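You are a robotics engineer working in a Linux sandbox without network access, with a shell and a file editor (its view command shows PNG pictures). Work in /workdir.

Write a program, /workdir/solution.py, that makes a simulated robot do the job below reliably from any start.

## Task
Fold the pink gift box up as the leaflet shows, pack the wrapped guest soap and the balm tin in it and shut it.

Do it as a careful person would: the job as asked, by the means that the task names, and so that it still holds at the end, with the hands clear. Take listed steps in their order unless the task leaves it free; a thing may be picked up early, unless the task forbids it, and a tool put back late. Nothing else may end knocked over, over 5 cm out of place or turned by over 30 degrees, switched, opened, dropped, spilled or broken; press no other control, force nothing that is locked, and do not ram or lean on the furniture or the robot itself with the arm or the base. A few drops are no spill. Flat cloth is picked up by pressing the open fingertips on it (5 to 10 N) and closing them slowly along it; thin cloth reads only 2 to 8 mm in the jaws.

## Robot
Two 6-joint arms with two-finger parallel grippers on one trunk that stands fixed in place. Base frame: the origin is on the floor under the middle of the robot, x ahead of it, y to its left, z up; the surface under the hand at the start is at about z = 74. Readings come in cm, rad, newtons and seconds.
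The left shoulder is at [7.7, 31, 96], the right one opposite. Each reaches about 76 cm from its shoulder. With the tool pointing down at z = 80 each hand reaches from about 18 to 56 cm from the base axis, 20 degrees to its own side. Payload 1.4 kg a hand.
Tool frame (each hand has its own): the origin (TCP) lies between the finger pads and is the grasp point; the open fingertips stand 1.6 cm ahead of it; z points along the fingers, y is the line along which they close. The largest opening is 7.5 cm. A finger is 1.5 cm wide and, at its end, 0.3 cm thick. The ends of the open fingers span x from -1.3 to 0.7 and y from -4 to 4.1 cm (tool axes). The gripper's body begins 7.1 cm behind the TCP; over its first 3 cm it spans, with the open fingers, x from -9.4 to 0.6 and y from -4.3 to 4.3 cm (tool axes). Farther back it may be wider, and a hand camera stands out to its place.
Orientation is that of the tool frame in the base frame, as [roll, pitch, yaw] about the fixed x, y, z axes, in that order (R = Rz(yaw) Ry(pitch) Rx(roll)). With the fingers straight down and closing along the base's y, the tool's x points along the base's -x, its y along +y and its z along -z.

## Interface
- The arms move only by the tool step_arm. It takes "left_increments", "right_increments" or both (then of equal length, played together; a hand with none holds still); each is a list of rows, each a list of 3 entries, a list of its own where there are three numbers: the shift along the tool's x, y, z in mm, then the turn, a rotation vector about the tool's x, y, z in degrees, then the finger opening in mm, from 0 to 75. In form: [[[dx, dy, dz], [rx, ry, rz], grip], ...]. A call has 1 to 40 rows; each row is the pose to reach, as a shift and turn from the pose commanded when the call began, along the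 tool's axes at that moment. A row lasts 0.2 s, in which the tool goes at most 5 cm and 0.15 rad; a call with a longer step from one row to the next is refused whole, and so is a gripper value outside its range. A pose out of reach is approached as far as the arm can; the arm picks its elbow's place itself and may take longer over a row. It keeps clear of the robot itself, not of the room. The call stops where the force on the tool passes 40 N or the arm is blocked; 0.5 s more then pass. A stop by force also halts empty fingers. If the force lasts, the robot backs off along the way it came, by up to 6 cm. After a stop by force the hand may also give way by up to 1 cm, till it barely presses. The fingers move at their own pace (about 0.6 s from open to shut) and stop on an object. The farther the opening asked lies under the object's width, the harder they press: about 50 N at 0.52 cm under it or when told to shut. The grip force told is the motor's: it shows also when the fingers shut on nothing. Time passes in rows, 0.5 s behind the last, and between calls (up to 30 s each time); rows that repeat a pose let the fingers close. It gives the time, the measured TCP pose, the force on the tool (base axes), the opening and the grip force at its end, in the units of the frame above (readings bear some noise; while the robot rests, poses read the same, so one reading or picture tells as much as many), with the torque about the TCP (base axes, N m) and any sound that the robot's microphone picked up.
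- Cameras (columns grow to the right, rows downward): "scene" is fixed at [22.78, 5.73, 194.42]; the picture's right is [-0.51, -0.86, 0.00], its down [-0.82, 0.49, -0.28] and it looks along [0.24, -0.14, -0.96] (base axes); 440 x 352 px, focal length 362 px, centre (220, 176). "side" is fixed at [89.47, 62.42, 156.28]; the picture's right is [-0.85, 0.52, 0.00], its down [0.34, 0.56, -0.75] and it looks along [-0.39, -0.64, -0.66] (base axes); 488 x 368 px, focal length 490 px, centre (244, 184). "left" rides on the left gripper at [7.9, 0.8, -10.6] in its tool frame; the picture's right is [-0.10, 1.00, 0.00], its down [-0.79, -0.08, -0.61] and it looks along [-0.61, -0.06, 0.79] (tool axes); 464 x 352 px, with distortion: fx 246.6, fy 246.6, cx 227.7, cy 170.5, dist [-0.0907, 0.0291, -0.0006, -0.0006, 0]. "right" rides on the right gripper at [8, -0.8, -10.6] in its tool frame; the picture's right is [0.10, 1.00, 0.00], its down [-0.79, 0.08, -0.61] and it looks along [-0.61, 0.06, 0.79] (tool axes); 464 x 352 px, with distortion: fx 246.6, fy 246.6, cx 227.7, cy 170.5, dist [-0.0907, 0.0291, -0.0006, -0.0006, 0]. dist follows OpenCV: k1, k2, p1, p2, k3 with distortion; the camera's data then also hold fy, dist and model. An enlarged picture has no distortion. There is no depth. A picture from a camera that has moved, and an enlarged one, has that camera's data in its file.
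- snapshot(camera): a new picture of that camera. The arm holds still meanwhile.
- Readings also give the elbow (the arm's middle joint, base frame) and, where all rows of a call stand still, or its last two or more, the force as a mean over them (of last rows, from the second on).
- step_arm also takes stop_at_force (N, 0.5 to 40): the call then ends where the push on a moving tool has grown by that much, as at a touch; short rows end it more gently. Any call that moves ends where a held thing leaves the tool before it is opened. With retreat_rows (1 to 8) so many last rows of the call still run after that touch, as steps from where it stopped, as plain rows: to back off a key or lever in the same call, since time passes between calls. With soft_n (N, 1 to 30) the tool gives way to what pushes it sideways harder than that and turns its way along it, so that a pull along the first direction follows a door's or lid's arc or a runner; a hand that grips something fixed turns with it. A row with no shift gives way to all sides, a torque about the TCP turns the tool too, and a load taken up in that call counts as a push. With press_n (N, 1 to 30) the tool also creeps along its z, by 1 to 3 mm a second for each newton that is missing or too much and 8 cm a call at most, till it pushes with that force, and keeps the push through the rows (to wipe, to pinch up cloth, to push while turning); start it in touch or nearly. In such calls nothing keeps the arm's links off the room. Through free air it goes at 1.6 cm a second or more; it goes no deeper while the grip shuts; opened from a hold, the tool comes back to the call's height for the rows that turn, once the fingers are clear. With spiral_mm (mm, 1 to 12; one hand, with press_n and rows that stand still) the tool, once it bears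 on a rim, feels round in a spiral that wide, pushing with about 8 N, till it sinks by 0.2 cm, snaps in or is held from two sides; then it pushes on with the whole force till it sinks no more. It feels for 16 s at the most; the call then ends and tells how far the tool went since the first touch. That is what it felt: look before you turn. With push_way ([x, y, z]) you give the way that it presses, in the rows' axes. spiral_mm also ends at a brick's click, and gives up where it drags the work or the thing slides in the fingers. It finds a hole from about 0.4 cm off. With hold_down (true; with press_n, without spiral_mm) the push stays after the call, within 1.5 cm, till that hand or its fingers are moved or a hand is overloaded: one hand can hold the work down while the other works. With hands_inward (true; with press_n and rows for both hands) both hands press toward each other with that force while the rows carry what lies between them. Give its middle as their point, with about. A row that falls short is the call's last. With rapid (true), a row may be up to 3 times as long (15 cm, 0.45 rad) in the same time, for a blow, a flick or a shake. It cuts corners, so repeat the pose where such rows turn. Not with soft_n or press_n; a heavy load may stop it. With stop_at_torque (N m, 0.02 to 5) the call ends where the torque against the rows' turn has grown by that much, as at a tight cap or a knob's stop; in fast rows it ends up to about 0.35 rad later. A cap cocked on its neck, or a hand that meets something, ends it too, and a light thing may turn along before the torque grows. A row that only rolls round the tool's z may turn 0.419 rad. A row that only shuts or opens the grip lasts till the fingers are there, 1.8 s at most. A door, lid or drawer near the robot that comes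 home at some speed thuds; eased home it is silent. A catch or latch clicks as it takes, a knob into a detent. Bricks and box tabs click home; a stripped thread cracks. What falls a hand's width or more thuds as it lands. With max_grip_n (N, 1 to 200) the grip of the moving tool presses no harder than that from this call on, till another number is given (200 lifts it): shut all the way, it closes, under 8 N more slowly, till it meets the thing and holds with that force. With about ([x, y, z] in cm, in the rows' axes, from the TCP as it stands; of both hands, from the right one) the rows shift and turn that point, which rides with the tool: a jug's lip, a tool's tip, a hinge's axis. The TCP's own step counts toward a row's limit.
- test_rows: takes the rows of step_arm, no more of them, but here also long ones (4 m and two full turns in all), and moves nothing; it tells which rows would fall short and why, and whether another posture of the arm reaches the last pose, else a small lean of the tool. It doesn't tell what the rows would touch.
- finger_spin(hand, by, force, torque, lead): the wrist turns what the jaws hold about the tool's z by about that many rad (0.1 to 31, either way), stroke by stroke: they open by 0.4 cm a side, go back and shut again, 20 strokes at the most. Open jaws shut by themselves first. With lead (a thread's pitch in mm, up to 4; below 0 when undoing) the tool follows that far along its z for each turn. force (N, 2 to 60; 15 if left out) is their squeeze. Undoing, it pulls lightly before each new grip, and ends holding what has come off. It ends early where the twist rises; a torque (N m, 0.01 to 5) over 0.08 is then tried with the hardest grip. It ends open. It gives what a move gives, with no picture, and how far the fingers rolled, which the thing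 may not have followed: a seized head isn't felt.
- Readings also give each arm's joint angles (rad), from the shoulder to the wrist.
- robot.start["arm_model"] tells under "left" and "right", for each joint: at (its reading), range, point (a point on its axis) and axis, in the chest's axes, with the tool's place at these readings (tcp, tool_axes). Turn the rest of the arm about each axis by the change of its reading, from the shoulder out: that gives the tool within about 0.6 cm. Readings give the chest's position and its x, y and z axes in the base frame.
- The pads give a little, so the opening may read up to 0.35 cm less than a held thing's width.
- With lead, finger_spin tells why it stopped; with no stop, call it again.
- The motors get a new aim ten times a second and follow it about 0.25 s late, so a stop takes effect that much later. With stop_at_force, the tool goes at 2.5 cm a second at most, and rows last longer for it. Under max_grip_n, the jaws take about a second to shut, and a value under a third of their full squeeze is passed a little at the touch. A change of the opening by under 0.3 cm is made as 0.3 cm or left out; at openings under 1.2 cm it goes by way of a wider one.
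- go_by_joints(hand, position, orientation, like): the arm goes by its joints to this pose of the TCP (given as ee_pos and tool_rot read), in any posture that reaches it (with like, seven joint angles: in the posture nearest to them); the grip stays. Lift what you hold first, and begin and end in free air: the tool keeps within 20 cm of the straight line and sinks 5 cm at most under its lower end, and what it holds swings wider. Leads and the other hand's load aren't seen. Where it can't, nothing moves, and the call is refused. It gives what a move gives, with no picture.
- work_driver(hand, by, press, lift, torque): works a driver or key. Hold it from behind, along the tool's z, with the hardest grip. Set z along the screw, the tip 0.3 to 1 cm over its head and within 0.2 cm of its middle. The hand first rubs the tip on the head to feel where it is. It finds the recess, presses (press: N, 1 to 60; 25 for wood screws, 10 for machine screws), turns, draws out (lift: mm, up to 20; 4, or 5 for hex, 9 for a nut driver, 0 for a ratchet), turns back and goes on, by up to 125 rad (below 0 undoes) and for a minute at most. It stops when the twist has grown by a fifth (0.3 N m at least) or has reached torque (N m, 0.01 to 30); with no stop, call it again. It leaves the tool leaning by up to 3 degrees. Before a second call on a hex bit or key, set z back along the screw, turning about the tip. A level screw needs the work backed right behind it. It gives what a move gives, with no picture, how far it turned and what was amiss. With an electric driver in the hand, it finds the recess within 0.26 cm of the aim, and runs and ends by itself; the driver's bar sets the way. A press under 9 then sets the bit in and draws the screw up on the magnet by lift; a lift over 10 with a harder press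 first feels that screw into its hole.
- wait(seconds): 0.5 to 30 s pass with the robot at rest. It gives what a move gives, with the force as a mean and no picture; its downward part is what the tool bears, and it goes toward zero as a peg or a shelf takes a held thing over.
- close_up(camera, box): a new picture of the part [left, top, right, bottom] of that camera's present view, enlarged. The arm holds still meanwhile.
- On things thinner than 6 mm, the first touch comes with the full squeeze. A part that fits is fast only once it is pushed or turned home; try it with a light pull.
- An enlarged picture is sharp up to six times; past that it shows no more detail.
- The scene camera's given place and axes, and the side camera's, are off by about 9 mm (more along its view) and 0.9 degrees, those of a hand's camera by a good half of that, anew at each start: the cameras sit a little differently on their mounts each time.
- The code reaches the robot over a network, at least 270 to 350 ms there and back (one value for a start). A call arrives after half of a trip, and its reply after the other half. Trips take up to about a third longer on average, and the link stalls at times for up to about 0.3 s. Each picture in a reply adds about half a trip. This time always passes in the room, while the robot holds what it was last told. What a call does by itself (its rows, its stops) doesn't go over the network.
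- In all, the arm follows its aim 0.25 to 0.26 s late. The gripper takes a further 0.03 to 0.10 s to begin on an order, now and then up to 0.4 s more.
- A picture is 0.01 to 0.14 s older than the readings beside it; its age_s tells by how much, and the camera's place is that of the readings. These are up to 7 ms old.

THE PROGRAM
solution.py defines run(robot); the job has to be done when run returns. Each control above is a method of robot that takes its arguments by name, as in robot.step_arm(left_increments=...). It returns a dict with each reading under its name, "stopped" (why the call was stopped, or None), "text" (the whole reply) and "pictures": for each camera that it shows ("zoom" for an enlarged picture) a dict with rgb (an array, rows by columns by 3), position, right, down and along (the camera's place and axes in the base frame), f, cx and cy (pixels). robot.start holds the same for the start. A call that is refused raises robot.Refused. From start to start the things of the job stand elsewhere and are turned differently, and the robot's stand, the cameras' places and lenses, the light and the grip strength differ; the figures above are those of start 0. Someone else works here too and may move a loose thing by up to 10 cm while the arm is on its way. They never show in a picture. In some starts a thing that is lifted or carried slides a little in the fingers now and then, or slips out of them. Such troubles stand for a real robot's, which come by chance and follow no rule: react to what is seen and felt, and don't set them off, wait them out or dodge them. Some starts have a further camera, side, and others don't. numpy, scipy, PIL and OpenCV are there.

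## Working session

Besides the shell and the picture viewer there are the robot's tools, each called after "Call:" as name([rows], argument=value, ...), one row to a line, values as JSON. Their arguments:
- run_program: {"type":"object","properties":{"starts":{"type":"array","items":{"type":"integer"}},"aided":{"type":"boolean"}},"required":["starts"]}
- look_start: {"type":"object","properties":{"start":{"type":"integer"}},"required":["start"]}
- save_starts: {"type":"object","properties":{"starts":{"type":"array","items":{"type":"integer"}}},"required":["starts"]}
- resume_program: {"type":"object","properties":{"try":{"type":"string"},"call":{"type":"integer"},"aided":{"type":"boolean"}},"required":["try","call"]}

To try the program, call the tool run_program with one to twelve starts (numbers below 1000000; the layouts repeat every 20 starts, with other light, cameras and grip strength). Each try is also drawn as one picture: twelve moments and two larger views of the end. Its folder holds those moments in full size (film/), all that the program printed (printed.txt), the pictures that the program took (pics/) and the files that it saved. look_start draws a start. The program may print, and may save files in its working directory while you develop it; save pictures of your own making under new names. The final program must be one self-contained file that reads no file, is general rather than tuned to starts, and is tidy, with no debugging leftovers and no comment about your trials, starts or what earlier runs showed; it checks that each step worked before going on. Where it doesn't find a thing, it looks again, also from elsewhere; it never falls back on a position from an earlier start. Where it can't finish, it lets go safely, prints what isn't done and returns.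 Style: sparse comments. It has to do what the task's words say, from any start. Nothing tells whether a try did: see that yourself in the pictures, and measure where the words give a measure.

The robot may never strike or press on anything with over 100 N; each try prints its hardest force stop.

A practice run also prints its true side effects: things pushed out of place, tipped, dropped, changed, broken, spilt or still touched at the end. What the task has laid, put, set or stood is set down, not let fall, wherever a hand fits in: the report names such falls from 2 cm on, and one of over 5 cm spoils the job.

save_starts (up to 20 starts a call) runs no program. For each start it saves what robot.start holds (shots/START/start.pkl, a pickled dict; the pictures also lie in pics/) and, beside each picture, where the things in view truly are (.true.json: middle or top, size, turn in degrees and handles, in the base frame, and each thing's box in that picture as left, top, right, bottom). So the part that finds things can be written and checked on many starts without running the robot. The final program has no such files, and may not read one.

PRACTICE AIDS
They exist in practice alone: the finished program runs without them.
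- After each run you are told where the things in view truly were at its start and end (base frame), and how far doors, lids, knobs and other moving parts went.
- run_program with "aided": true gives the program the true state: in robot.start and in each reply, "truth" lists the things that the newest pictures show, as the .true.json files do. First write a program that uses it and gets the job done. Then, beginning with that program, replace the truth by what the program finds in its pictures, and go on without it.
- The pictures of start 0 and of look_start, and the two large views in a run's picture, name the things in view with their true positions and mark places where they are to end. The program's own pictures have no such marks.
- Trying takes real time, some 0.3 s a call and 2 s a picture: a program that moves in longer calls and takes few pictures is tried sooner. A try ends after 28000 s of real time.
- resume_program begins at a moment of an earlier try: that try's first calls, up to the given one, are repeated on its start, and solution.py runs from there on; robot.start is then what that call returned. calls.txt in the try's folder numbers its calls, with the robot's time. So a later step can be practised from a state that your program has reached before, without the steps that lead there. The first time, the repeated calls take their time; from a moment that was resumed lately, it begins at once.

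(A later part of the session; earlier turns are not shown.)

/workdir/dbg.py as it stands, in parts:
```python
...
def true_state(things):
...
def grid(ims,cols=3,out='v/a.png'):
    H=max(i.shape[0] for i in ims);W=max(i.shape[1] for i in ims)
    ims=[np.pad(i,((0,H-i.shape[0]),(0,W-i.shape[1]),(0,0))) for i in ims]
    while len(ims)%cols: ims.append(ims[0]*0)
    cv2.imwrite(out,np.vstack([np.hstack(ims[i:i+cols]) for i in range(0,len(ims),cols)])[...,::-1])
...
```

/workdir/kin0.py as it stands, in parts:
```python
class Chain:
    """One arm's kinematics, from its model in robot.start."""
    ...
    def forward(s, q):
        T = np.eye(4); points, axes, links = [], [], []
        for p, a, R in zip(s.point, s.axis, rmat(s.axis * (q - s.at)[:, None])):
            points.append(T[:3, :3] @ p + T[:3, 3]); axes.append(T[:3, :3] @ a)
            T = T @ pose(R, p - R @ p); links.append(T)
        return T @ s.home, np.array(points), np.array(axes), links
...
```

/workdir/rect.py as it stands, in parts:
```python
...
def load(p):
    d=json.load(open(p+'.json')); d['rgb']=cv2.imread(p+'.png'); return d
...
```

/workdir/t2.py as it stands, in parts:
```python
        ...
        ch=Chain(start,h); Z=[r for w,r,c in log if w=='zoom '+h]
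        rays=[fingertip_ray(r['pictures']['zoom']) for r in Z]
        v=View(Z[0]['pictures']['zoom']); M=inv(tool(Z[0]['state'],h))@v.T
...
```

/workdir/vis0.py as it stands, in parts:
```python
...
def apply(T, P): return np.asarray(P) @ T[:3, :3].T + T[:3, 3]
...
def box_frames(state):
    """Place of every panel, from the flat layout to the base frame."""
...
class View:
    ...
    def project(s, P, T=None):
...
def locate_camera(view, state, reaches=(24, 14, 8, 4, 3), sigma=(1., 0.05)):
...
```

```bash
cd /workdir && cat vis0.py kin0.py dbg.py mont.py
```

```text
def pose(R, p):
    T = np.eye(4); T[:3, :3] = R; T[:3, 3] = p
    return T
def apply(T, P): return np.asarray(P) @ T[:3, :3].T + T[:3, 3]
def about(point, w):
    R = rmat(w)
    return pose(R, point - R @ point)
def nudge(x): return pose(rmat(x[3:6]), x[:3])
inv = np.linalg.inv

def box_frames(state):
    """Place of every panel, from the flat layout to the base frame."""
    T = {}
    for name, (parent, pivot, axis, _) in PANELS.items():
        if parent is None:
            R = rz(state['yaw']) @ rx(state.get('roll', 0)) @ ry(state.get('pitch', 0))
            T[name] = pose(R, [state['x'], state['y'], state['z'] + THICK / 2])
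        else:
            w = np.array([*axis, 0.]) * np.radians(state.get(name, 0))
            T[name] = T[parent] @ about(np.array([*pivot, 0.]), w)
    return T

def _rim_points(spacing=0.5):
    rows = []
    for i, (name, (_, _, _, poly)) in enumerate(PANELS.items()):
        poly = np.array(poly); nxt = np.roll(poly, -1, 0)
        turn = np.sign(np.sum(poly[:, 0] * nxt[:, 1] - poly[:, 1] * nxt[:, 0]))
        for a, b in zip(poly, nxt):
            length = np.linalg.norm(b - a); t = (b - a) / length
            n = max(1, int(length / spacing))
            for k in (np.arange(n) + 0.5) / n:
                rows.append([i, *(a + k * (b - a)), turn * t[1], -turn * t[0]])
    for u in (-2.93, 2.93):
        for v in (-8.17, 8.17):
            for du in (-0.7, -0.35, 0, 0.35, 0.7):
                rows += [[0, u + du, v + 0.23, 0, -1], [0, u + du, v - 0.23, 0, 1]]
            rows += [[0, u + 1.17, v, -1, 0], [0, u - 1.17, v, 1, 0]] * 2
    rows = np.array(rows)
    return rows[:, 0].astype(int), rows[:, 1:3], rows[:, 3:5]
RIM_PANEL, RIM_UV, RIM_OUT = _rim_points()
NAMES = list(PANELS)
def _half_planes(poly):
    hull = cv2.convexHull(np.float32(poly))[:, 0].astype(float)
    t = np.roll(hull, -1, 0) - hull
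    n = np.c_[t[:, 1], -t[:, 0]] / np.linalg.norm(t, axis=1)[:, None]
    n *= np.sign(np.sum(n * (hull - hull.mean(0)), 1))[:, None]
    return n, np.sum(n * hull, 1)
HALF = [_half_planes(p[3]) for p in PANELS.values()]

class View:
    def __init__(s, pic):
        s.rgb = pic['rgb']; s.h, s.w = s.rgb.shape[:2]
        s.f = pic['f']; s.c = np.array([pic['cx'], pic['cy']]) - 0.5
        s.dist = pic.get('dist')
        R = np.array([pic['right'], pic['down'], pic['along']]).T
        s.T = pose(Rot.from_matrix(R).as_matrix(), pic['position'])
        im = cv2.GaussianBlur(s.rgb.astype(np.float32), (0, 0), 0.8)
        R, G, B = cv2.split(im)
        s.pink = np.maximum(R + B - 2 * G, 0) * np.clip((np.log((B + 8) / (G + 8)) + 0.3) / 0.15, 0, 1) * np.clip((0.95 - np.log((R + 8) / (G + 8))) / 0.2, 0, 1)
        s.hidden = np.zeros((s.h, s.w), np.uint8)
    def project(s, P, T=None):
        T = s.T if T is None else T
        Q = (P - T[:3, 3]) @ T[:3, :3]
        z = np.maximum(Q[..., 2], 0.5)
        x, y = Q[..., 0] / z, Q[..., 1] / z
        if s.dist is not None:
            k1, k2, p1, p2 = s.dist[:4]
            r2 = np.minimum(x * x + y * y, 2.5); k = 1 + k1 * r2 + k2 * r2 * r2
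            x, y = x * k + 2 * p1 * x * y + p2 * (r2 + 2 * x * x), y * k + p1 * (r2 + 2 * y * y) + 2 * p2 * x * y
        return np.stack([x, y], -1) * s.f + s.c
    def rays(s, px):
        px = np.asarray(px, float).reshape(-1, 2)
        xy = (px - s.c) / s.f
        if s.dist is not None:
            xy = cv2.undistortPoints(xy[:, None], np.eye(3), np.array(s.dist))[:, 0]
        return np.c_[xy, np.ones(len(xy))] @ s.T[:3, :3].T
    def on_plane(s, px, z):
        d = s.rays(px)
        return s.T[:3, 3] + d * ((z - s.T[2, 3]) / d[:, 2])[:, None]
    def hide(s, hulls, grow=5):
        for H in hulls:
            depth = (H - s.T[:3, 3]) @ s.T[:3, 2]
            if depth.min() > 1:
                px = np.clip(s.project(H), -3000, 3000).astype(np.int32)
                hull = cv2.convexHull(px)
                cv2.fillConvexPoly(s.hidden, hull, 1)
                cv2.polylines(s.hidden, [hull], True, 1, 2 * grow)

def sample(img, px):
    px = np.float32(px)
    return cv2.remap(img, px[..., 0], px[..., 1], cv2.INTER_LINEAR, borderMode=cv2.BORDER_REPLICATE)

def ray_hits(frames, eye, P):
    """Fraction of the way from the eye to each point at which each panel is met (inf if not)."""
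    out = np.full((len(NAMES), len(P)), np.inf)
    for i, name in enumerate(NAMES):
        T = frames[name]
        e = (eye - T[:3, 3]) @ T[:3, :3]; d = (P - eye) @ T[:3, :3]
        t = (np.sign(e[2]) * THICK / 2 - e[2]) / np.where(abs(d[:, 2]) < 1e-9, 1e-9, d[:, 2])
        uv = e[:2] + t[:, None] * d[:, :2]
        inside = (uv @ HALF[i][0].T < HALF[i][1] + 0.03).all(1) & (t > 0)
        out[i, inside] = t[inside]
    return out

def visible_rim(view, state, only=None):
    """Rim points that this view shows as an edge: their panels, places on them, pixels and outward normals."""
    frames = box_frames(state); eye = view.T[:3, 3]
    T = np.array([frames[n] for n in NAMES])
    side = np.sign(np.einsum('ij,ij->i', eye - T[:, :3, 3], T[:, :3, 2]))
    pick = np.arange(len(RIM_PANEL)) if only is None else np.flatnonzero(np.isin(RIM_PANEL, [NAMES.index(n) for n in only]))
    panel = RIM_PANEL[pick]; Tp = T[panel]
    local = np.c_[RIM_UV[pick], side[panel] * THICK / 2]
    P = np.einsum('nij,nj->ni', Tp[:, :3, :3], local) + Tp[:, :3, 3]
    out = np.einsum('nij,nj->ni', Tp[:, :3, :2], RIM_OUT[pick])
    px = view.project(P)
    t = view.project(P + 0.05 * np.cross(Tp[:, :3, 2], out)) - px
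    n = np.c_[t[:, 1], -t[:, 0]] / (np.linalg.norm(t, axis=1)[:, None] + 1e-9)
    width = np.sum(n * (view.project(P + 0.05 * out) - px), 1) * 20
    n *= np.sign(width)[:, None]
    depth = (P - eye) @ view.T[:3, 2]
    ok = (depth > 3) & (px > 3).all(1) & (px < [view.w - 4, view.h - 4]).all(1) & (abs(width) > 0.15 * view.f / np.maximum(depth, 1))
    ok[ok] = view.hidden[px[ok, 1].astype(int), px[ok, 0].astype(int)] == 0
    panel, local, P, out, px, n, depth = (a[ok] for a in (panel, local, P, out, px, n, depth))
    dist = np.linalg.norm(P - eye, axis=1); own = (panel, np.arange(len(P)))
    hits = ray_hits(frames, eye, P - 0.1 * out); hits[own] = np.inf
    ok = (hits.min(0) - 1) * dist > -0.25
    hits = ray_hits(frames, eye, P + 0.4 * out)
    slot = (panel == 0) & (abs(local[:, 1]) < 8.5) & (abs(local[:, 0]) < 5)
    hits[0, slot] = np.inf
    behind = (hits.min(0) - 1) * dist
    ok &= behind > 0.8
    return dict(panel=panel[ok], local=local[ok], px=px[ok], n=n[ok], clear=np.isinf(behind[ok]), depth=depth[ok])

def edge_profile(view, rim, reach):
    """How much the pink falls off at each step along the rim's normals."""
    steps = np.arange(-reach - 2, reach + 3)
    px = rim['px'][:, None] + steps[None, :, None] * rim['n'][:, None]
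    m = sample(view.pink, px); bad = sample(view.hidden, px) > 0
    drop = (m[:, 1:-3] - m[:, 3:-1] + 0.5 * (m[:, :-4] - m[:, 4:])) / (1.5 * np.maximum(m[:, :-4], m[:, 1:-3]) + 20)
    drop[bad[:, 4:] | bad[:, :-4]] = 0
    return steps[2:-2], drop

def match_rim(view, state, reach, only=None):
    rim = visible_rim(view, state, only)
    if not len(rim['px']):
        return None
    steps, drop = edge_profile(view, rim, reach)
    k = np.argmax(drop * (1 - 0.4 * (steps / reach) ** 2), 1)
    k = np.clip(k, 1, len(steps) - 2); i = np.arange(len(k))
    a, b, c = drop[i, k - 1], drop[i, k], drop[i, k + 1]
    offset = steps[k] + np.clip(0.5 * (a - c) / np.minimum(a - 2 * b + c, -1e-6), -1, 1)
    rim['seen'] = rim['px'] + offset[:, None] * rim['n']
    rim['offset'] = offset
    rim['weight'] = np.clip((b - 0.1) / 0.25, 0, 1)
    return rim

def rim_error(view, rim, frames, T=None):
    Tp = np.array([frames[n] for n in NAMES])[rim['panel']]
    P = np.einsum('nij,nj->ni', Tp[:, :3, :3], rim['local']) + Tp[:, :3, 3]
    return np.sum((view.project(P, T) - rim['seen']) * rim['n'], 1)

def gauss_newton(error, weight, x, sigma, scale, rounds=3):
    """Robust fit of x, held toward zero by sigma; returns x and its covariance."""
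    for _ in range(rounds):
        e = error(x)
        J = np.stack([(error(x + 1e-3 * s * d) - e) / (1e-3 * s) for s, d in zip(sigma, np.eye(len(x)))], 1)
        step = np.zeros(len(x))
        for _ in range(4):
            w = weight / (1 + ((e + J @ step) / scale) ** 2) ** 2 / (2 * scale) ** 2
            H = J.T @ (J * w[:, None]) + np.diag(sigma ** -2.)
            step = -np.linalg.solve(H, J.T @ (w * e) + x / sigma ** 2)
        x = x + step
    return x, inv(H)

def locate_camera(view, state, reaches=(24, 14, 8, 4, 3), sigma=(1., 0.05)):
    T0 = view.T.copy(); frames = box_frames(state); x = np.zeros(6)
    for reach in reaches:
        rim = match_rim(view, state, reach)
        if rim is None: return None
        x, cov = gauss_newton(lambda x: rim_error(view, rim, frames, T0 @ nudge(x)), rim['weight'], x, np.repeat(sigma, 3), reach / 3, 2)
        view.T = T0 @ nudge(x)
    rim['err'] = rim_error(view, rim, frames); rim['cov'] = cov
    return rim

def finger_hulls(T, width):
    """Rough convex parts of a gripper with its tool frame at T."""
    parts = []
    for k in (-1, 1):
        def ring(z, x0, x1, t): return [(x, k * (width / 2 + y), z) for x in (x0, x1) for y in (0, t)]
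        parts.append(ring(1.6, -0.6, 0.6, 0.3) + ring(-3.4, -3.8, 0.6, 1.6))
        parts.append(ring(-3.4, -3.8, 0.6, 1.6) + ring(-7.1, -8.5, 0.6, 2.2))
    parts.append([(x, y, z) for x in (-9.4, 0.6) for y in (-4.3, 4.3) for z in (-6.3, -9.0)])
    return [apply(T, np.array(p)) for p in parts]

def fingertip_ray(pic):
    """Direction, in the camera's axes, of the end of the one dark finger in an enlarged picture."""
    f = pic['f']; red = cv2.GaussianBlur(pic['rgb'].max(2), (0, 0), 1.0)
    top = np.median(red[:red.shape[0] // 4]); dark = np.percentile(red[-red.shape[0] // 4:], 5)
    n, labels, stats, _ = cv2.connectedComponentsWithStats(cv2.morphologyEx((red < 0.6 * dark + 0.4 * top).astype(np.uint8), cv2.MORPH_OPEN, np.ones((5, 5))))
    if n < 2: return None
    rows, cols = np.nonzero(labels == 1 + np.argmax(stats[1:, 4]))
    end = rows < rows.min() + 0.01 * f
    return np.array([(cols[end].mean() + 0.5 - pic['cx']) / f, (rows[end].mean() - 0.006 * f + 0.5 - pic['cy']) / f, 1])
class Chain:
    """One arm's kinematics, from its model in robot.start."""
    def __init__(s, start, hand):
        m = start['arm_model'][hand]; live = [i for i, a in enumerate(m['axis']) if any(a)]
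        chest = pose(np.array(start['chest axes']).T, start['chest position'])
        s.live = live
        s.at = np.array(m['at'])[live]; s.range = np.array(m['range'])[live]
        s.point = apply(chest, np.array(m['point'])[live])
        s.axis = np.array(m['axis'])[live] @ chest[:3, :3].T
        s.axis /= np.linalg.norm(s.axis, axis=1)[:, None]
        s.home = chest @ pose(Rot.from_matrix(np.array(m['tool_axes']).T).as_matrix(), m['tcp'])
    def forward(s, q):
        T = np.eye(4); points, axes, links = [], [], []
        for p, a, R in zip(s.point, s.axis, rmat(s.axis * (q - s.at)[:, None])):
            points.append(T[:3, :3] @ p + T[:3, 3]); axes.append(T[:3, :3] @ a)
            T = T @ pose(R, p - R @ p); links.append(T)
        return T @ s.home, np.array(points), np.array(axes), links
    def jacobian(s, q):
        T, points, axes, _ = s.forward(q)
        return T, np.r_[np.cross(axes, T[:3, 3] - points).T, axes.T]
    def solve(s, goal, q):
        scale = np.array([1, 1, 1, 20, 20, 20.])
        for _ in range(40):
            T, J = s.jacobian(q)
            e = np.r_[goal[:3, 3] - T[:3, 3], rvec(goal[:3, :3] @ T[:3, :3].T)] * scale
            if np.linalg.norm(e) < 0.01: break
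            J = J * scale[:, None]
            dq = np.linalg.solve(J.T @ J + 0.3 * np.eye(6), J.T @ e)
            q = np.clip(q + dq / max(1, abs(dq).max() / 0.4), *s.range.T)
        return q, np.linalg.norm(e)
import glob,pickle
def getlog(tag='-'):
    run=sorted(glob.glob('runs/*'))[-1] if tag=='-' else sorted(glob.glob(f'runs/{tag}*'))[-1]
    return pickle.load(open(glob.glob(run+'/**/log.pkl',recursive=True)[0],'rb'))
def true_state(things):
    T={t['name'].replace('pink gift box','box').strip():t for t in things}
    b=T['box']; c=np.array(b['centre']); yaw=b['yaw']+90
    ref={'left wall top':(0,15.98),'right wall top':(0,-15.98),'left outer wall':(0,12.24),'right outer wall':(0,-12.24),'back wall':(9.05,0),'front wall':(-9.05,0),'left back ear':(8.91,11),'right back ear':(8.91,-11),'left front ear':(-8.92,11),'right front ear':(-8.92,-11),'lid':(17.92,0),'left inner wall':(0,19.66),'right inner wall':(0,-19.66)}
    A=[(0,0)];Bq=[c[:2]]
    for k,v in ref.items():
        if 'box '+k in T: A.append(v);Bq.append(T['box '+k]['centre'][:2])
    A=np.array(A)@[1,1j];Bq=np.array(Bq)@[1,1j]
    r=np.sum((Bq-Bq.mean())*np.conj(A-A.mean())); r/=abs(r); o=Bq.mean()-r*A.mean()
    return dict(x=o.real,y=o.imag,z=74.0,yaw=np.degrees(np.angle(r)))
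def draw(view,rim=None,state=None,k=1):
    im=view.rgb.copy(); im[view.hidden>0]=im[view.hidden>0]//2+np.array([0,0,60],np.uint8)
    im=cv2.resize(im,None,fx=k,fy=k,interpolation=cv2.INTER_CUBIC)
    if rim is None and state is not None: rim=match_rim(view,state,3)
    if rim is not None:
        for p,w,o in zip(rim['px'],rim['weight'],rim['offset']):
            cv2.circle(im,tuple(np.round((p+.5)*k-.5).astype(int)),1,(0,255,0) if w>.3 and abs(o)<2 else (255,255,0),-1)
    return im
def grid(ims,cols=3,out='v/a.png'):
    H=max(i.shape[0] for i in ims);W=max(i.shape[1] for i in ims)
    ims=[np.pad(i,((0,H-i.shape[0]),(0,W-i.shape[1]),(0,0))) for i in ims]
    while len(ims)%cols: ims.append(ims[0]*0)
    cv2.imwrite(out,np.vstack([np.hstack(ims[i:i+cols]) for i in range(0,len(ims),cols)])[...,::-1])
def tool(r,h): return pose(Rot.from_euler('xyz',r[h+'_tool_rot']).as_matrix(),r[h+'_ee_pos'])
import sys,glob,cv2,numpy as np,os
def mont(files,out='v/a.png',cols=4,w=440):
    ims=[]
    for f in files:
        im=cv2.imread(f); h=int(w*0.78)
        k=min(w/im.shape[1],h/im.shape[0]); im=cv2.resize(im,None,fx=k,fy=k,interpolation=cv2.INTER_CUBIC if k>1 else cv2.INTER_AREA)
        t=np.zeros((h,w,3),np.uint8); t[:im.shape[0],:im.shape[1]]=im[:h,:w]
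        cv2.putText(t,os.path.basename(f)[:-4],(3,14),0,.5,(0,255,255),1); ims.append(t)
    while len(ims)%cols: ims.append(ims[0]*0)
    cv2.imwrite(out,np.vstack([np.hstack(ims[i:i+cols]) for i in range(0,len(ims),cols)]))
if __name__=='__main__':
    run=sys.argv[1]
    run=sorted(glob.glob('runs/*'))[-1] if run=='-' else sorted(glob.glob(f'runs/{run}*'))[-1]
    fs=[f for f in sorted(glob.glob(run+'/pics/*.png')) if not os.path.basename(f).startswith('000')]
    sel=sys.argv[2] if len(sys.argv)>2 else ':'
    fs=eval(f'fs[{sel}]') if ':' in sel else [fs[int(i)] for i in sel.split(',')]
    mont(fs,cols=int(sys.argv[3]) if len(sys.argv)>3 else 4,w=int(sys.argv[4]) if len(sys.argv)>4 else 400); print(run,len(fs))
```

```bash
cd /workdir && cat t3.py && cat ex/e5.py && cat ex/e4.py && ls start0/pics runs
```

```text
for f in ('lib0','box0','vis0','kin0','dbg'): exec(open(f+'.py').read())
data=pickle.load(open('cal.pkl','rb'))
def grav(ch,q):
    T,p,a,L=ch.forward(q)
    masses=[(1.3,(p[1]+p[2])/2,1),(1.0,(p[2]+p[3])/2,2),(0.45,p[4],3),(0.4,p[5],4),(0.7,apply(T,[-4.35,0,-9]),5)]
    return np.array([sum(np.cross(c-p[j],[0,0,-9.81*m])@a[j] for m,c,k in masses if k>=j)/100 for j in range(6)])
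def build(key,feats):
    d=data[key]; am,ca,cp=d['chain']; ch=Chain({'arm_model':am,'chest axes':ca,'chest position':cp},key[1])
    A=[];b=[];Wt=[];Js=[]
    for r in d['rows']:
        if r['n']<100 or r['n']<.7*r['N']: continue
        M=inv(r['Tt'])@r['T0']; Tc=r['T0']; tcp=r['Tt'][:3,3]
        # twist of camera, in camera frame
        D=inv(Tc)@r['T']; e=np.r_[D[:3,3],rvec(D[:3,:3])]
        e[:3]-=M[:3,:3].T@d['mount']
        T,p,a,L=ch.forward(r['q']); Rc=Tc[:3,:3]
        def tw(w,pt): return np.r_[Rc.T@np.cross(w,Tc[:3,3]-pt),Rc.T@w]
        J=np.array([tw(a[j],p[j]) for j in range(6)]).T
        G=grav(ch,r['q']); cols=[];sig=[]
        if 'off' in feats: cols+=list(J.T); sig+=[.02]*6
        cols+=[np.eye(6)[3+i] for i in range(3)]; sig+=[.012]*3
        cols+=[np.eye(6)[i] for i in range(3)]; sig+=[.15]*3
        if 'base' in feats:
            cols+=[np.r_[Rc.T@np.eye(3)[i],0,0,0] for i in range(3)]+[tw(np.eye(3)[i],p[0]) for i in range(2)]; sig+=[.4]*3+[.005]*2
        if 'sag' in feats: cols+=[J[:,j]*G[j] for j in (1,2,3,4)]; sig+=[.003,.003,.01,.01]
        if 'gain' in feats: cols+=[J[:,j]*(r['q'][j]-[0,.6,1.3,.7,1.57,0][j]) for j in range(6)]; sig+=[.01]*6
        if 'sign' in feats: cols+=[J[:,j]*r['sign'][j] for j in range(6)]; sig+=[.005]*6
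        if 'gsign' in feats: cols+=[J[:,j]*np.tanh(G[j]/.05) for j in (3,4)]; sig+=[.005]*2
        if 'sin' in feats: cols+=[J[:,j]*f(r['q'][j]) for j in range(6) for f in (np.sin,np.cos)]; sig+=[.01]*12
        if 'tilt' in feats:
            for j in range(6):
                cols+=[tw(L[j][:3,:3]@np.eye(3)[i],p[j]) for i in range(3)]; sig+=[.004]*3
        A.append(np.array(cols).T); b.append(e)
        C=r['cov']*.25+np.diag([.03]*3+[.001]*3)**2; Wt.append(np.linalg.cholesky(inv(C)).T)
        tl=inv(Tc)[:3,:3]@tcp+inv(Tc)[:3,3]
        Js.append(lambda e,tl=tl,Rc=Rc: np.r_[Rc@(e[:3]+np.cross(e[3:],tl)),np.degrees(Rc@e[3:])])
    return A,b,Wt,Js,np.array(sig)
def fit(A,b,W,sig,idx):
    H=np.diag(sig**-2.);g=0
    for i in idx: a=W[i]@A[i]; H=H+a.T@a; g=g+a.T@(W[i]@b[i])
    return np.linalg.solve(H,g)
for feats in ([],['off'],['off','base'],['off','base','sag'],['off','base','sag','gain'],['off','base','sag','sign'],['off','base','sag','gsign'],['off','base','sag','sin'],['off','base','sag','tilt'],['off','base','sag','sign','tilt','gain']):
    E=[];X=[]
    for key in data:
        A,b,W,Js,sig=build(key,feats); n=len(A)
        for i in range(n):
            x=fit(A,b,W,sig,[j for j in range(n) if j!=i]); E.append(Js[i](b[i]-A[i]@x))
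        X.append(fit(A,b,W,sig,range(n)))
    print(feats,np.sqrt(np.mean(np.square(E),0)),'max',abs(np.array(E)).max(0))
    if feats==['off','base','sag','sign']:
        X=np.array(X); sc=np.r_[[57.3]*9,[1]*6,[57.3]*12]; print(X.mean(0)*sc); print(X.std(0)*sc)
def run(robot):
    g=Rig(robot); g.getcams()
    c,B=g.frame(); rng=np.random.default_rng(1)
    park={'left':([30,38,96],DOWN,75),'right':([30,-48,96],DOWN,75)}
    g.move(left=[park['left']],right=[park['right']])
    g.zoom_at('scene',c+[6,0,0],50)
    for h,k in (('right',1),('left',-1)):
        first=True
        for (dx,dy,z,yaw,tilt,lean) in [(0,-5,12,0,0,0),(2,-18,10,60,0,0),(0,-20,8,90,20,0),(-3,-12,6,90,35,0),(8,-12,8,90,35,0),(14,-15,6,90,10,0),(5,-8,12,110,0,0),(0,-15,10,20,30,0),(0,-8,8,0,45,0),(0,0,10,0,20,20),(3,0,10,45,10,15),(0,-12,10,90,20,-20),(0,-12,10,90,20,20),(0,-5,12,0,0,0)]:
            R=rx(k*tilt)@ry(-lean)@rz(k*yaw)@DOWN
            P=c+[dx,k*dy,z]; P[0]=max(P[0],29)
            if h=='left' and c[1]<-12: R=rx(-12)@R
            p0,R0=g.cmd[h]; p=P-R[:,2]*1.6
            t=robot.test_rows(**{h+'_increments':[[(R0.T@(p-p0)*10).tolist(),np.degrees(rvec(R0.T@R)).tolist(),75]]})['text']
            if 'short' in t: print('skip',h,yaw,tilt); continue
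            g.move(**{h:[(p,R,75)]},hold=2,step=4.5); g.snap(h)
            if first:
                first=False
                g.zoom(h,[110,110,200,190]); g.zoom(h,[255,110,345,190])
                g.move(**{h:[(p,R,0)]},hold=4); g.zoom(h,[185,110,275,190])
        for tilt,yaw in ((0,0),(30,90)):
            R=rx(k*(tilt+(12 if h=='left' and c[1]<-12 else 0)))@rz(k*yaw)@DOWN; P=c+B@[3,-k*5,0]; P[0]=max(P[0],29)
            g.move(**{h:[(P+[0,0,6]-R[:,2]*1.6,R,0),(P+[0,0,2]-R[:,2]*1.6,R,0)]},hold=2); g.snap(h)
            for z in (-.7,-1.6):
                g.move(**{h:[(P+[0,0,z]-R[:,2]*1.6,R,0)]},hold=2,step=.5); g.snap(h)
            g.move(**{h:[(P+[0,0,8]-R[:,2]*1.6,R,0)]})
        g.move(**{h:[park[h]]},step=4.5)
    g.save()
def run(robot):
    g=Rig(robot); g.getcams()
    c,B=g.frame()
    def probe(h,path):
        p0,R0=g.cmd[h]
        rows=[[(R0.T@(np.array(p)-p0)*10).tolist(),np.degrees(rvec(R0.T@R)).tolist(),0] for p,R in path]
        return robot.test_rows(**{h+'_increments':rows})['text'][:170]
    import re
    for R,nm in ((DOWN,'down'),(rz(90)@DOWN,'yaw90')):
      for z in (75.6,79,82,85,88):
        t=probe('right',[([34-i*.5-2,0,z],R) for i in range(40)]); m=re.search(r'row (\d+): ([^;]*)',t)
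        print(nm,z,(32-.5*(int(m[1])-1),m[2]) if m else t)
    off={'left':np.zeros(3),'right':np.zeros(3)}
    def tip(h,P,R,grip=0,fy=0):
        R=B@R@DOWN
        return (c+B@np.array(P,float)-R@[0,fy*grip/20,1.6]-off[h],R,grip)
    def tp(h,fy=0):
        p,R=g.meas(h); return B.T@(p+R@[0,fy*g.r[h+'_width']/2,1.6]+off[h]-c)
    RL=rx(-40)@rz(-90); R=rx(35)@rz(90)
    W=lambda P: tip('right',P,R)
    g.move(right=[W([-8,-8,12])])
    g.move(left=[tip('left',[3.5,6,12],RL),tip('left',[3.5,6,1.5],RL)],hold=2)
    g.move(left=[tip('left',[3.5,6.3,-2.2],RL)],hold=2,step=.5); print('L',tp('left'),g.r['left_wrist_force'])
    g.snap('left')
    v=-4
    g.move(right=[W([-14.5,v,1.5])],hold=2)
    g.move(right=[W([-14.5,v,-1.0])],hold=2,step=.5); z=tp('right')[2]; print('down',tp('right'),g.r['right_wrist_force'])
    off['right'][2]-=z
    g.move(right=[W([-14.5,v,-.3]),W([-11.5,v,-.3])],hold=2,step=.4); print('in',tp('right'),g.r['right_wrist_force'])
    off['right']+=B@[-12.75-tp('right')[0],0,0]
    def arc(r,a): return [-5.65-r*np.cos(np.radians(a)),v,r*np.sin(np.radians(a))]
    for a,r in ((10,6.1),(20,6.1),(30,6.1),(40,6.1),(55,6.0),(70,5.8),(90,5.5),(110,5.3),(130,5.3)):
        g.move(right=[W(arc(r,a))],step=.5); print(a,tp('right'),g.r['right_wrist_force'],g.angles())
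        if a in (30,90): g.zoom_at('side',c+B@[-5,0,5],25)
    for k,(a,hold) in enumerate(((130,0),(130,20),(150,0),(165,0),(180,0),(195,0),(195,10))):
        g.move(right=[W(np.add(arc(5,b),[-.5*np.sin(np.radians(b)),0,0])) for b in list(range(90,a,15))+[a]],hold=2,step=1)
        if hold: robot.wait(seconds=hold)
        s=g.angles(); F=g.r['right_wrist_force']; p=tp('right')
        if k==5: g.zoom_at('side',c+B@[-5,0,5],25)
        g.move(right=[W(arc(5,b)) for b in range(a,44,-15)],hold=2,step=1.5); print(a,hold,p,F,s,'->',g.angles())
    g.zoom_at('side',c+B@[-5,0,5],25); g.snap('scene')
    g.save()
runs:
002_start10
003_start2
004_start2
005_start2
006_start19
007_start3
008_start1
008_start11
008_start14
008_start19
008_start22
008_start4

start0/pics:
000_left.json
000_left.png
000_right.json
000_right.png
000_scene.json
000_scene.png
000_side.json
000_side.png
```

View /workdir/start0/pics/000_side.png

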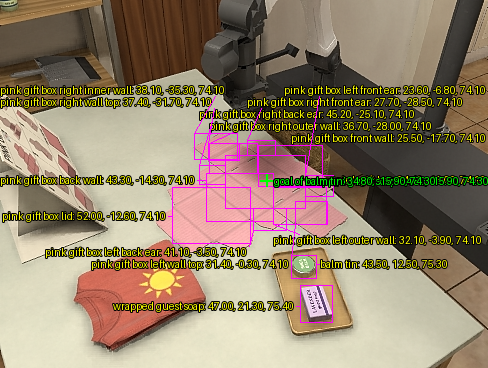

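```bash
cd /workdir && python -c "
import cv2,numpy as np,glob
ims=[cv2.resize(cv2.imread(sorted(glob.glob(f'shots/{i}/pics/*scene.png'))[0]),(380,300)) for i in range(20)]
cv2.imwrite('v/a.png',np.vstack([np.hstack(ims[i:i+5]) for i in range(0,20,5)]))
"; ls shots/0 shots/0/pics; python -c "
import json
for t in json.load(open('/workdir/shots/0/pics/000_scene.true.json'))[:3]: print(t)
" 2>&1 | cut -c1-400
```

```text
shots/0:
pics
start.pkl

shots/0/pics:
000_left.json
000_left.png
000_left.true.json
000_right.json
000_right.png
000_right.true.json
000_scene.json
000_scene.png
000_scene.true.json
000_side.json
000_side.png
000_side.true.json
Traceback (most recent call last):
  File "<string>", line 3, in <module>
    for t in json.load(open('/workdir/shots/0/pics/000_scene.true.json'))[:3]: print(t)
             ~~~~~~~~~~~~~~~~~~~~~~~~~~~~~~~~~~~~~~~~~~~~~~~~~~~~~~~~~~~~^^^^
KeyError: slice(None, 3, None)
```

View /workdir/v/a.png

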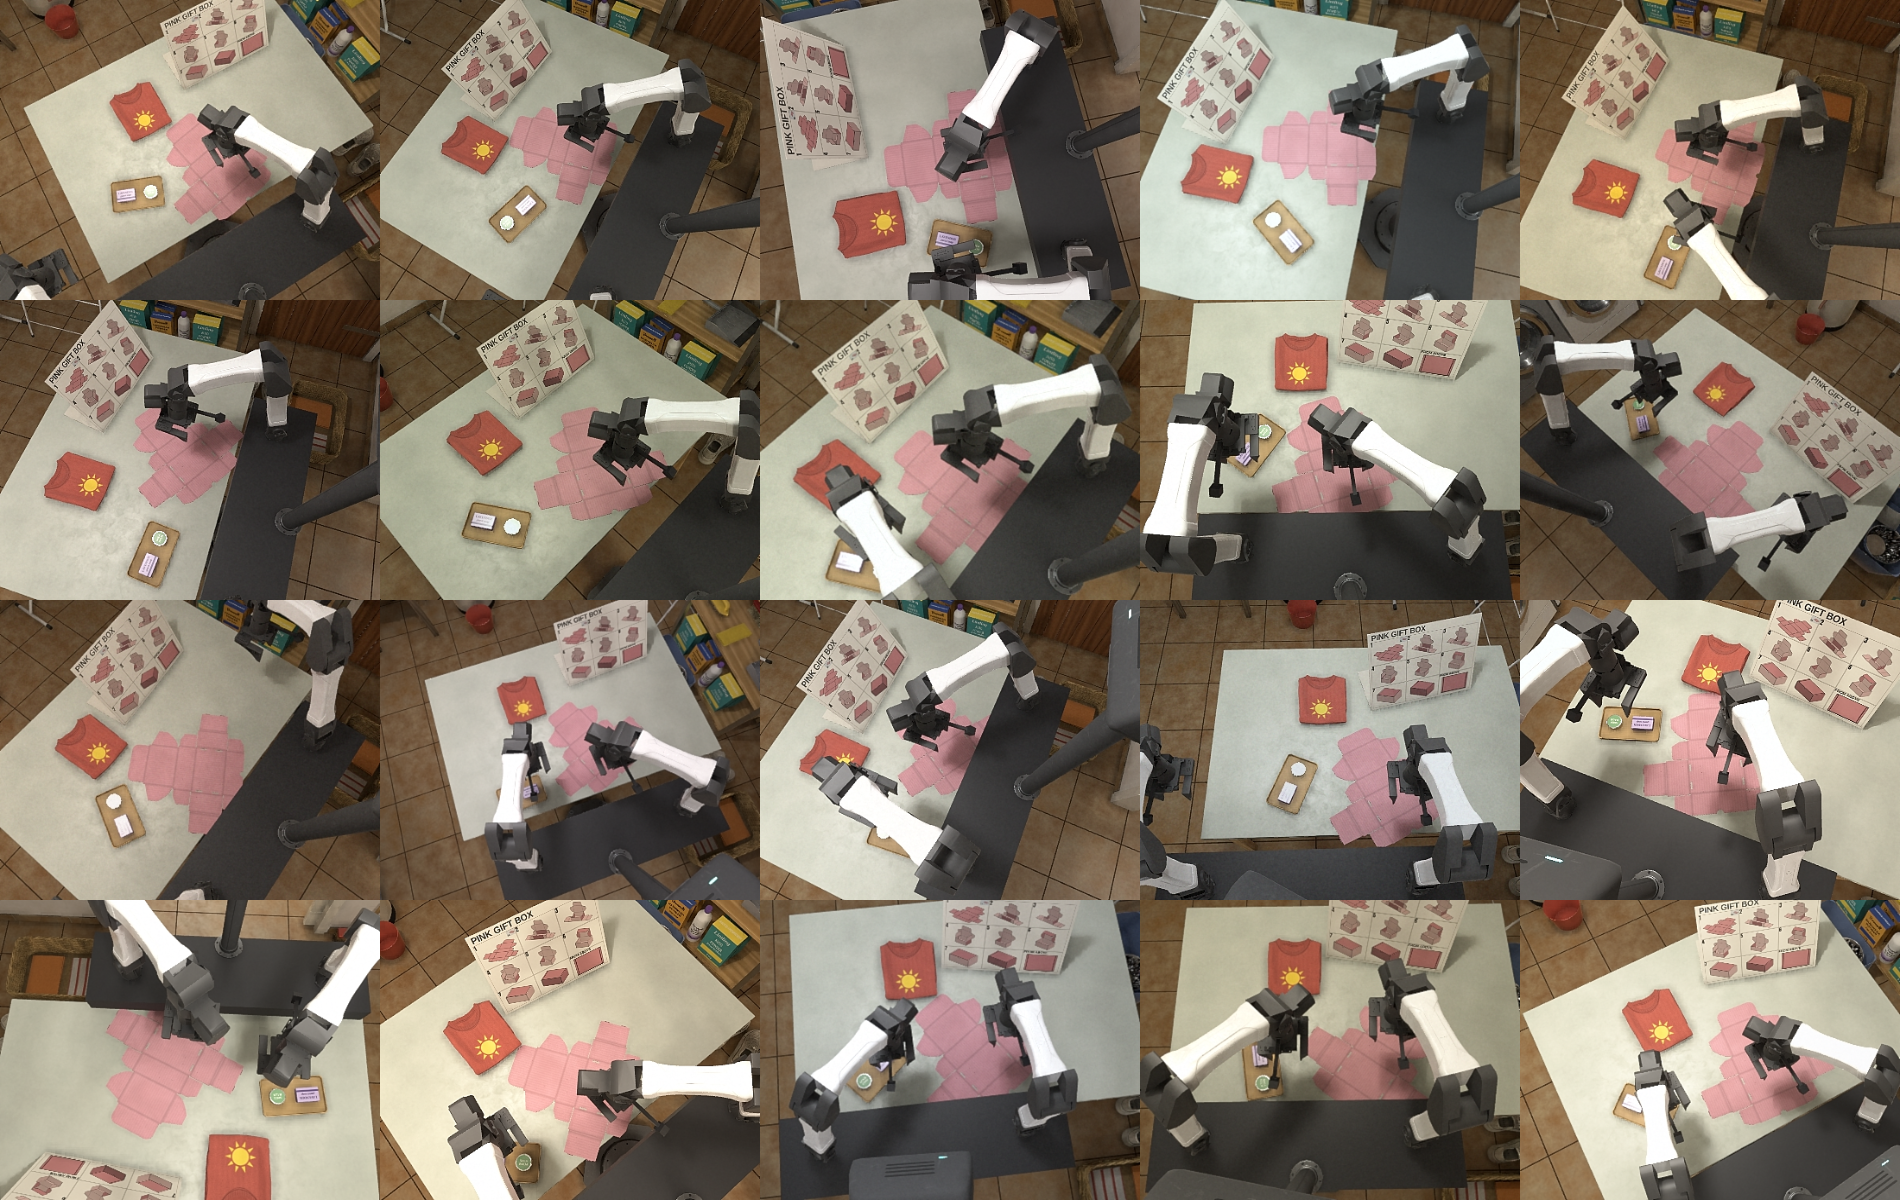

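```bash
cd /workdir && cat > t4.py <<'E'
for f in ('lib0','box0','vis0','kin0','dbg'): exec(open(f+'.py').read())
import json
ims=[]
for i in range(20):
    s=pickle.load(open(f'shots/{i}/start.pkl','rb'))
    tr=json.load(open(f'shots/{i}/pics/000_scene.true.json'))
    if i==0: print(type(tr),tr.keys() if isinstance(tr,dict) else '')
    th=tr['things'] if 'things' in tr else list(tr.values())[0]
    st=true_state(th)
    v=View(s['pictures']['scene'])
    try: locate_camera(v,st,sigma=(1.,.02),reaches=(10,6,4,3))
    except Exception as e: print(e)
    k=3
    X,Y=np.meshgrid(np.arange(90,0,-1/k),np.arange(55,-65,-1/k),indexing='ij')
    px=v.project(np.stack([X,Y,X*0+74],-1))
    im=cv2.remap(v.rgb,np.float32(px[...,0]),np.float32(px[...,1]),cv2.INTER_LINEAR)
    to=lambda P:np.int32(np.c_[(55-P[:,1])*k,(90-P[:,0])*k])
    F=box_frames(st)
    for n,p in PANELS.items(): cv2.polylines(im,[to(apply(F[n],np.c_[p[3],np.zeros(len(p[3]))]))],True,(255,255,0),1)
    for y in (31,-31): cv2.circle(im,tuple(to(np.array([[7.7,y]]))[0].tolist()),47*k,(0,255,255),1)
    cv2.line(im,(0,74*k),(400,74*k),(0,0,255),1)
    cv2.putText(im,f"{i} {st['x']:.0f} {st['y']:.0f} {st['yaw']:.0f}",(3,14),0,.5,(255,255,255),2)
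    ims.append(im)
grid(ims,5)
E
python t4.py
```

```text
<class 'dict'> dict_keys(['time_s', 'things'])
```

View /workdir/v/a.png

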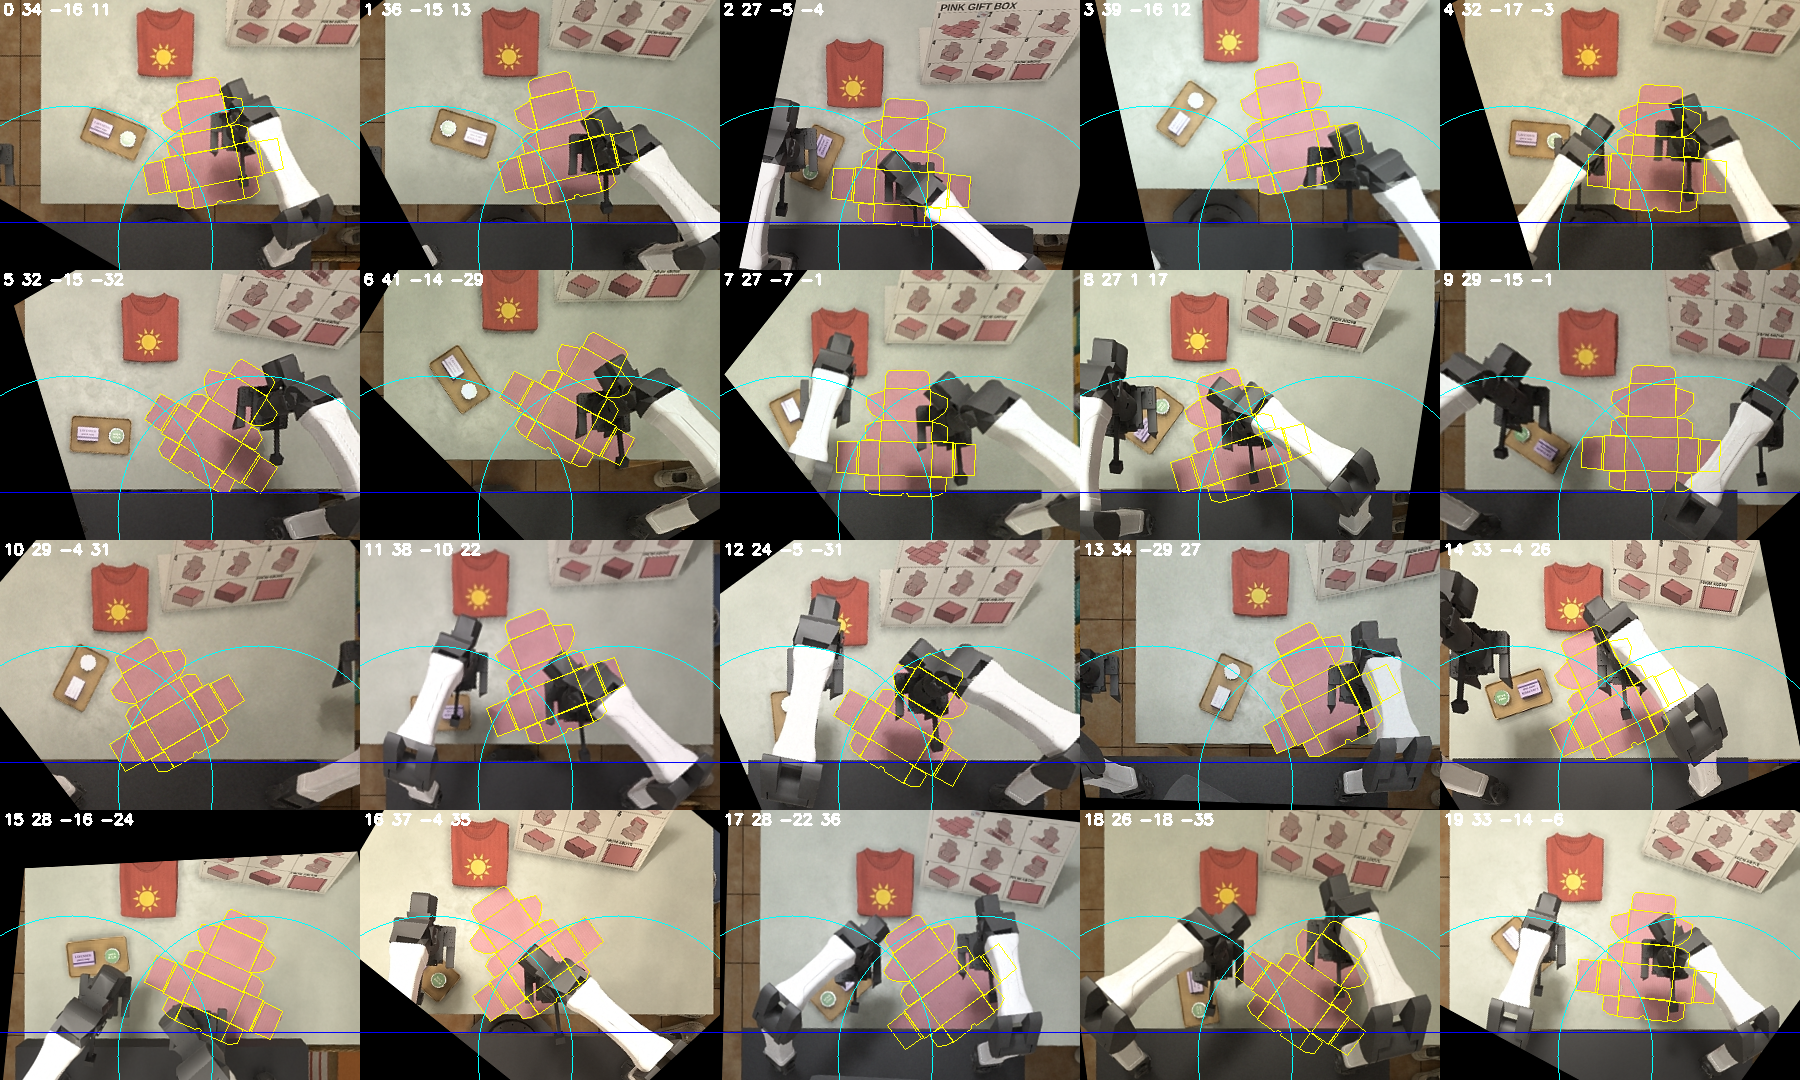

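```bash
cd /workdir && cat > t5.py <<'E'
for f in ('lib0','box0','vis0','kin0','dbg'): exec(open(f+'.py').read())
for i in (0,7):
  s=pickle.load(open(f'shots/{i}/start.pkl','rb'))
  for h in ('left','right'):
    ch=Chain(s,h)
    T,p,a,L=ch.forward(np.array([0,0,np.pi/2,0,np.pi/2,0]))
    if i==0 and h=='left': print(ch.live,ch.range, ch.at, s.keys()); print(np.c_[p,a]); print(T)
    else: print(p[0],T[:3,3], s['chest position'])
print({k:(v if k!='rgb' else 0) for k,v in s['pictures']['left'].items()})
print(s['text'][:300])
E
python t5.py; cat t2.py
```

```text
[0, 1, 3, 4, 5, 6] [[-2.58  3.02]
 [-1.54  2.06]
 [ 0.03  3.05]
 [-1.54  1.54]
 [ 0.03  3.11]
 [-2.06  2.06]] [-0.52  0.1   1.63  1.4   1.57 -0.52] dict_keys(['stopped', 'text', 'clock', 'left_ee_pos', 'left_tool_rot', 'left_wrist_force', 'left_wrist_torque', 'left_width', 'left_gripper_force', 'left_joint angles', 'left_elbow', 'right_ee_pos', 'right_tool_rot', 'right_wrist_force', 'right_wrist_torque', 'right_width', 'right_gripper_force', 'right_joint angles', 'right_elbow', 'chest position', 'chest axes', 'pictures', 'arm_model'])
[[  6.02  30.    91.91   0.     0.    -1.  ]
 [  8.02  29.99  96.     0.     1.     0.  ]
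 [  8.02  29.99 122.4    0.     1.    -0.  ]
 [ 32.52  29.99 128.4    0.     1.     0.  ]
 [ 39.92  29.99 132.35  -0.     0.     1.  ]
 [ 43.45  29.98 128.4   -1.     0.    -0.  ]]
[[  0.     0.     1.    56.55]
 [ -0.     1.    -0.    29.98]
 [ -1.    -0.     0.   124.  ]
 [  0.     0.     0.     1.  ]]
[  6.   -30.    91.91] [ 56.53 -30.02 124.  ] [0.01, -0.0, 96.0]
[ 6.01 30.   91.91] [ 56.54  29.98 124.  ] [-0.0, 0.0, 96.0]
[  5.99 -30.    91.91] [ 56.52 -30.02 124.  ] [-0.0, 0.0, 96.0]
{'position': array([ 25.07,  22.53, 105.8 ]), 'right': array([0.1 , 1.  , 0.01]), 'down': array([ 0.78, -0.08,  0.62]), 'along': array([ 0.62, -0.06, -0.79]), 'f': 246.6, 'cx': 227.7, 'cy': 170.5, 'fy': 246.6, 'dist': array([-0.09,  0.03, -0.  , -0.  ,  0.  ]), 'model': 'radial', 'age_s': 0.038, 'rgb': 0}
clock: 0.0
left_ee_pos: [33.14, 21.77, 95.26]
left_tool_rot: [3.138, 0.007, -3.14]
left_wrist_force: [0.3, 0.0, 0.1]
left_wrist_torque: [0.03, 0.0, 0.01]
left_width: 7.5
left_gripper_force: 0.0
left_joint angles: [0.258, 0.202, 0.0, 1.709, 1.223, 1.576, 0.258]
left_elbow: [13.11, 28.13, 121.89]
righ
for f in ('lib0','box0','vis0','kin0','dbg'): exec(open(f+'.py').read())
data={}
for s in (1,4,11,14,19,22):
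    log=pickle.load(open(glob.glob(f'runs/008_start{s}/**/log.pkl',recursive=True)[0],'rb'))
    start=log[0][1]
    for h in ('right','left'):
        ch=Chain(start,h); Z=[r for w,r,c in log if w=='zoom '+h]
        rays=[fingertip_ray(r['pictures']['zoom']) for r in Z]
        v=View(Z[0]['pictures']['zoom']); M=inv(tool(Z[0]['state'],h))@v.T
        W=Z[0]['state'][h+'_width']
        def err(x):
            Mx=inv(pose(M[:3,:3],M[:3,3]+x[:3]))
            P=apply(Mx,[[.6,-W/2-.13,1.6],[.6,W/2+.13,1.6],[.6,0,1.6]])
            return ((P/P[:,2:]-np.array(rays))[:,:2]*246).ravel()
        from scipy.optimize import least_squares
        o=least_squares(err,np.zeros(3)); print(s,h,W,'mount',o.x,'res',o.fun)
        rows=[]; prevq=None; sign=np.zeros(6)
        for w,r,cmd in log:
            if w=='move':
                q=np.array(r[h+'_joint angles'])[ch.live]
                if prevq is not None: sign=np.where(abs(q-prevq)>.01,np.sign(q-prevq),sign)
                prevq=q
            if w=='snap' and h in r['pictures']:
                S=r['state']; st=true_state(r['truth']); v=View(r['pictures'][h]); T0=v.T.copy(); Tt=tool(S,h); W=S[h+'_width']
                v.hide(finger_hulls(Tt,W)); rim=locate_camera(v,st)
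                if rim is None: continue
                good=(rim['weight']>.3)&(abs(rim['err'])<2)
                q=np.array(S[h+'_joint angles'])[ch.live]
                rows.append(dict(q=q,Tt=Tt,T0=T0,T=v.T,cov=rim['cov'],n=good.sum(),N=len(good),F=np.array(S[h+'_wrist_force']),cmd=cmd[h],sign=sign.copy(),W=W,fk=ch.forward(q)[0]))
        data[s,h]=dict(rows=rows,mount=o.x,chain=(start['arm_model'],start['chest axes'],start['chest position']))
pickle.dump(data,open('cal.pkl','wb'))
for key in ((1,'left'),(11,'right')):
    d=data[key]
    for r in d['rows']:
        M=inv(r['Tt'])@r['T0']; M[:3,3]+=d['mount']; Tt=r['T']@inv(M)
        print(r['n'],r['N'],'dp',Tt[:3,3]-r['Tt'][:3,3],'dr',np.degrees(rvec(Tt[:3,:3]@r['Tt'][:3,:3].T)),'fk',r['fk'][:3,3]-r['Tt'][:3,3],'tipz %.2f'%apply(Tt,[0,0,1.6])[2],'Fz',r['F'][2])
```

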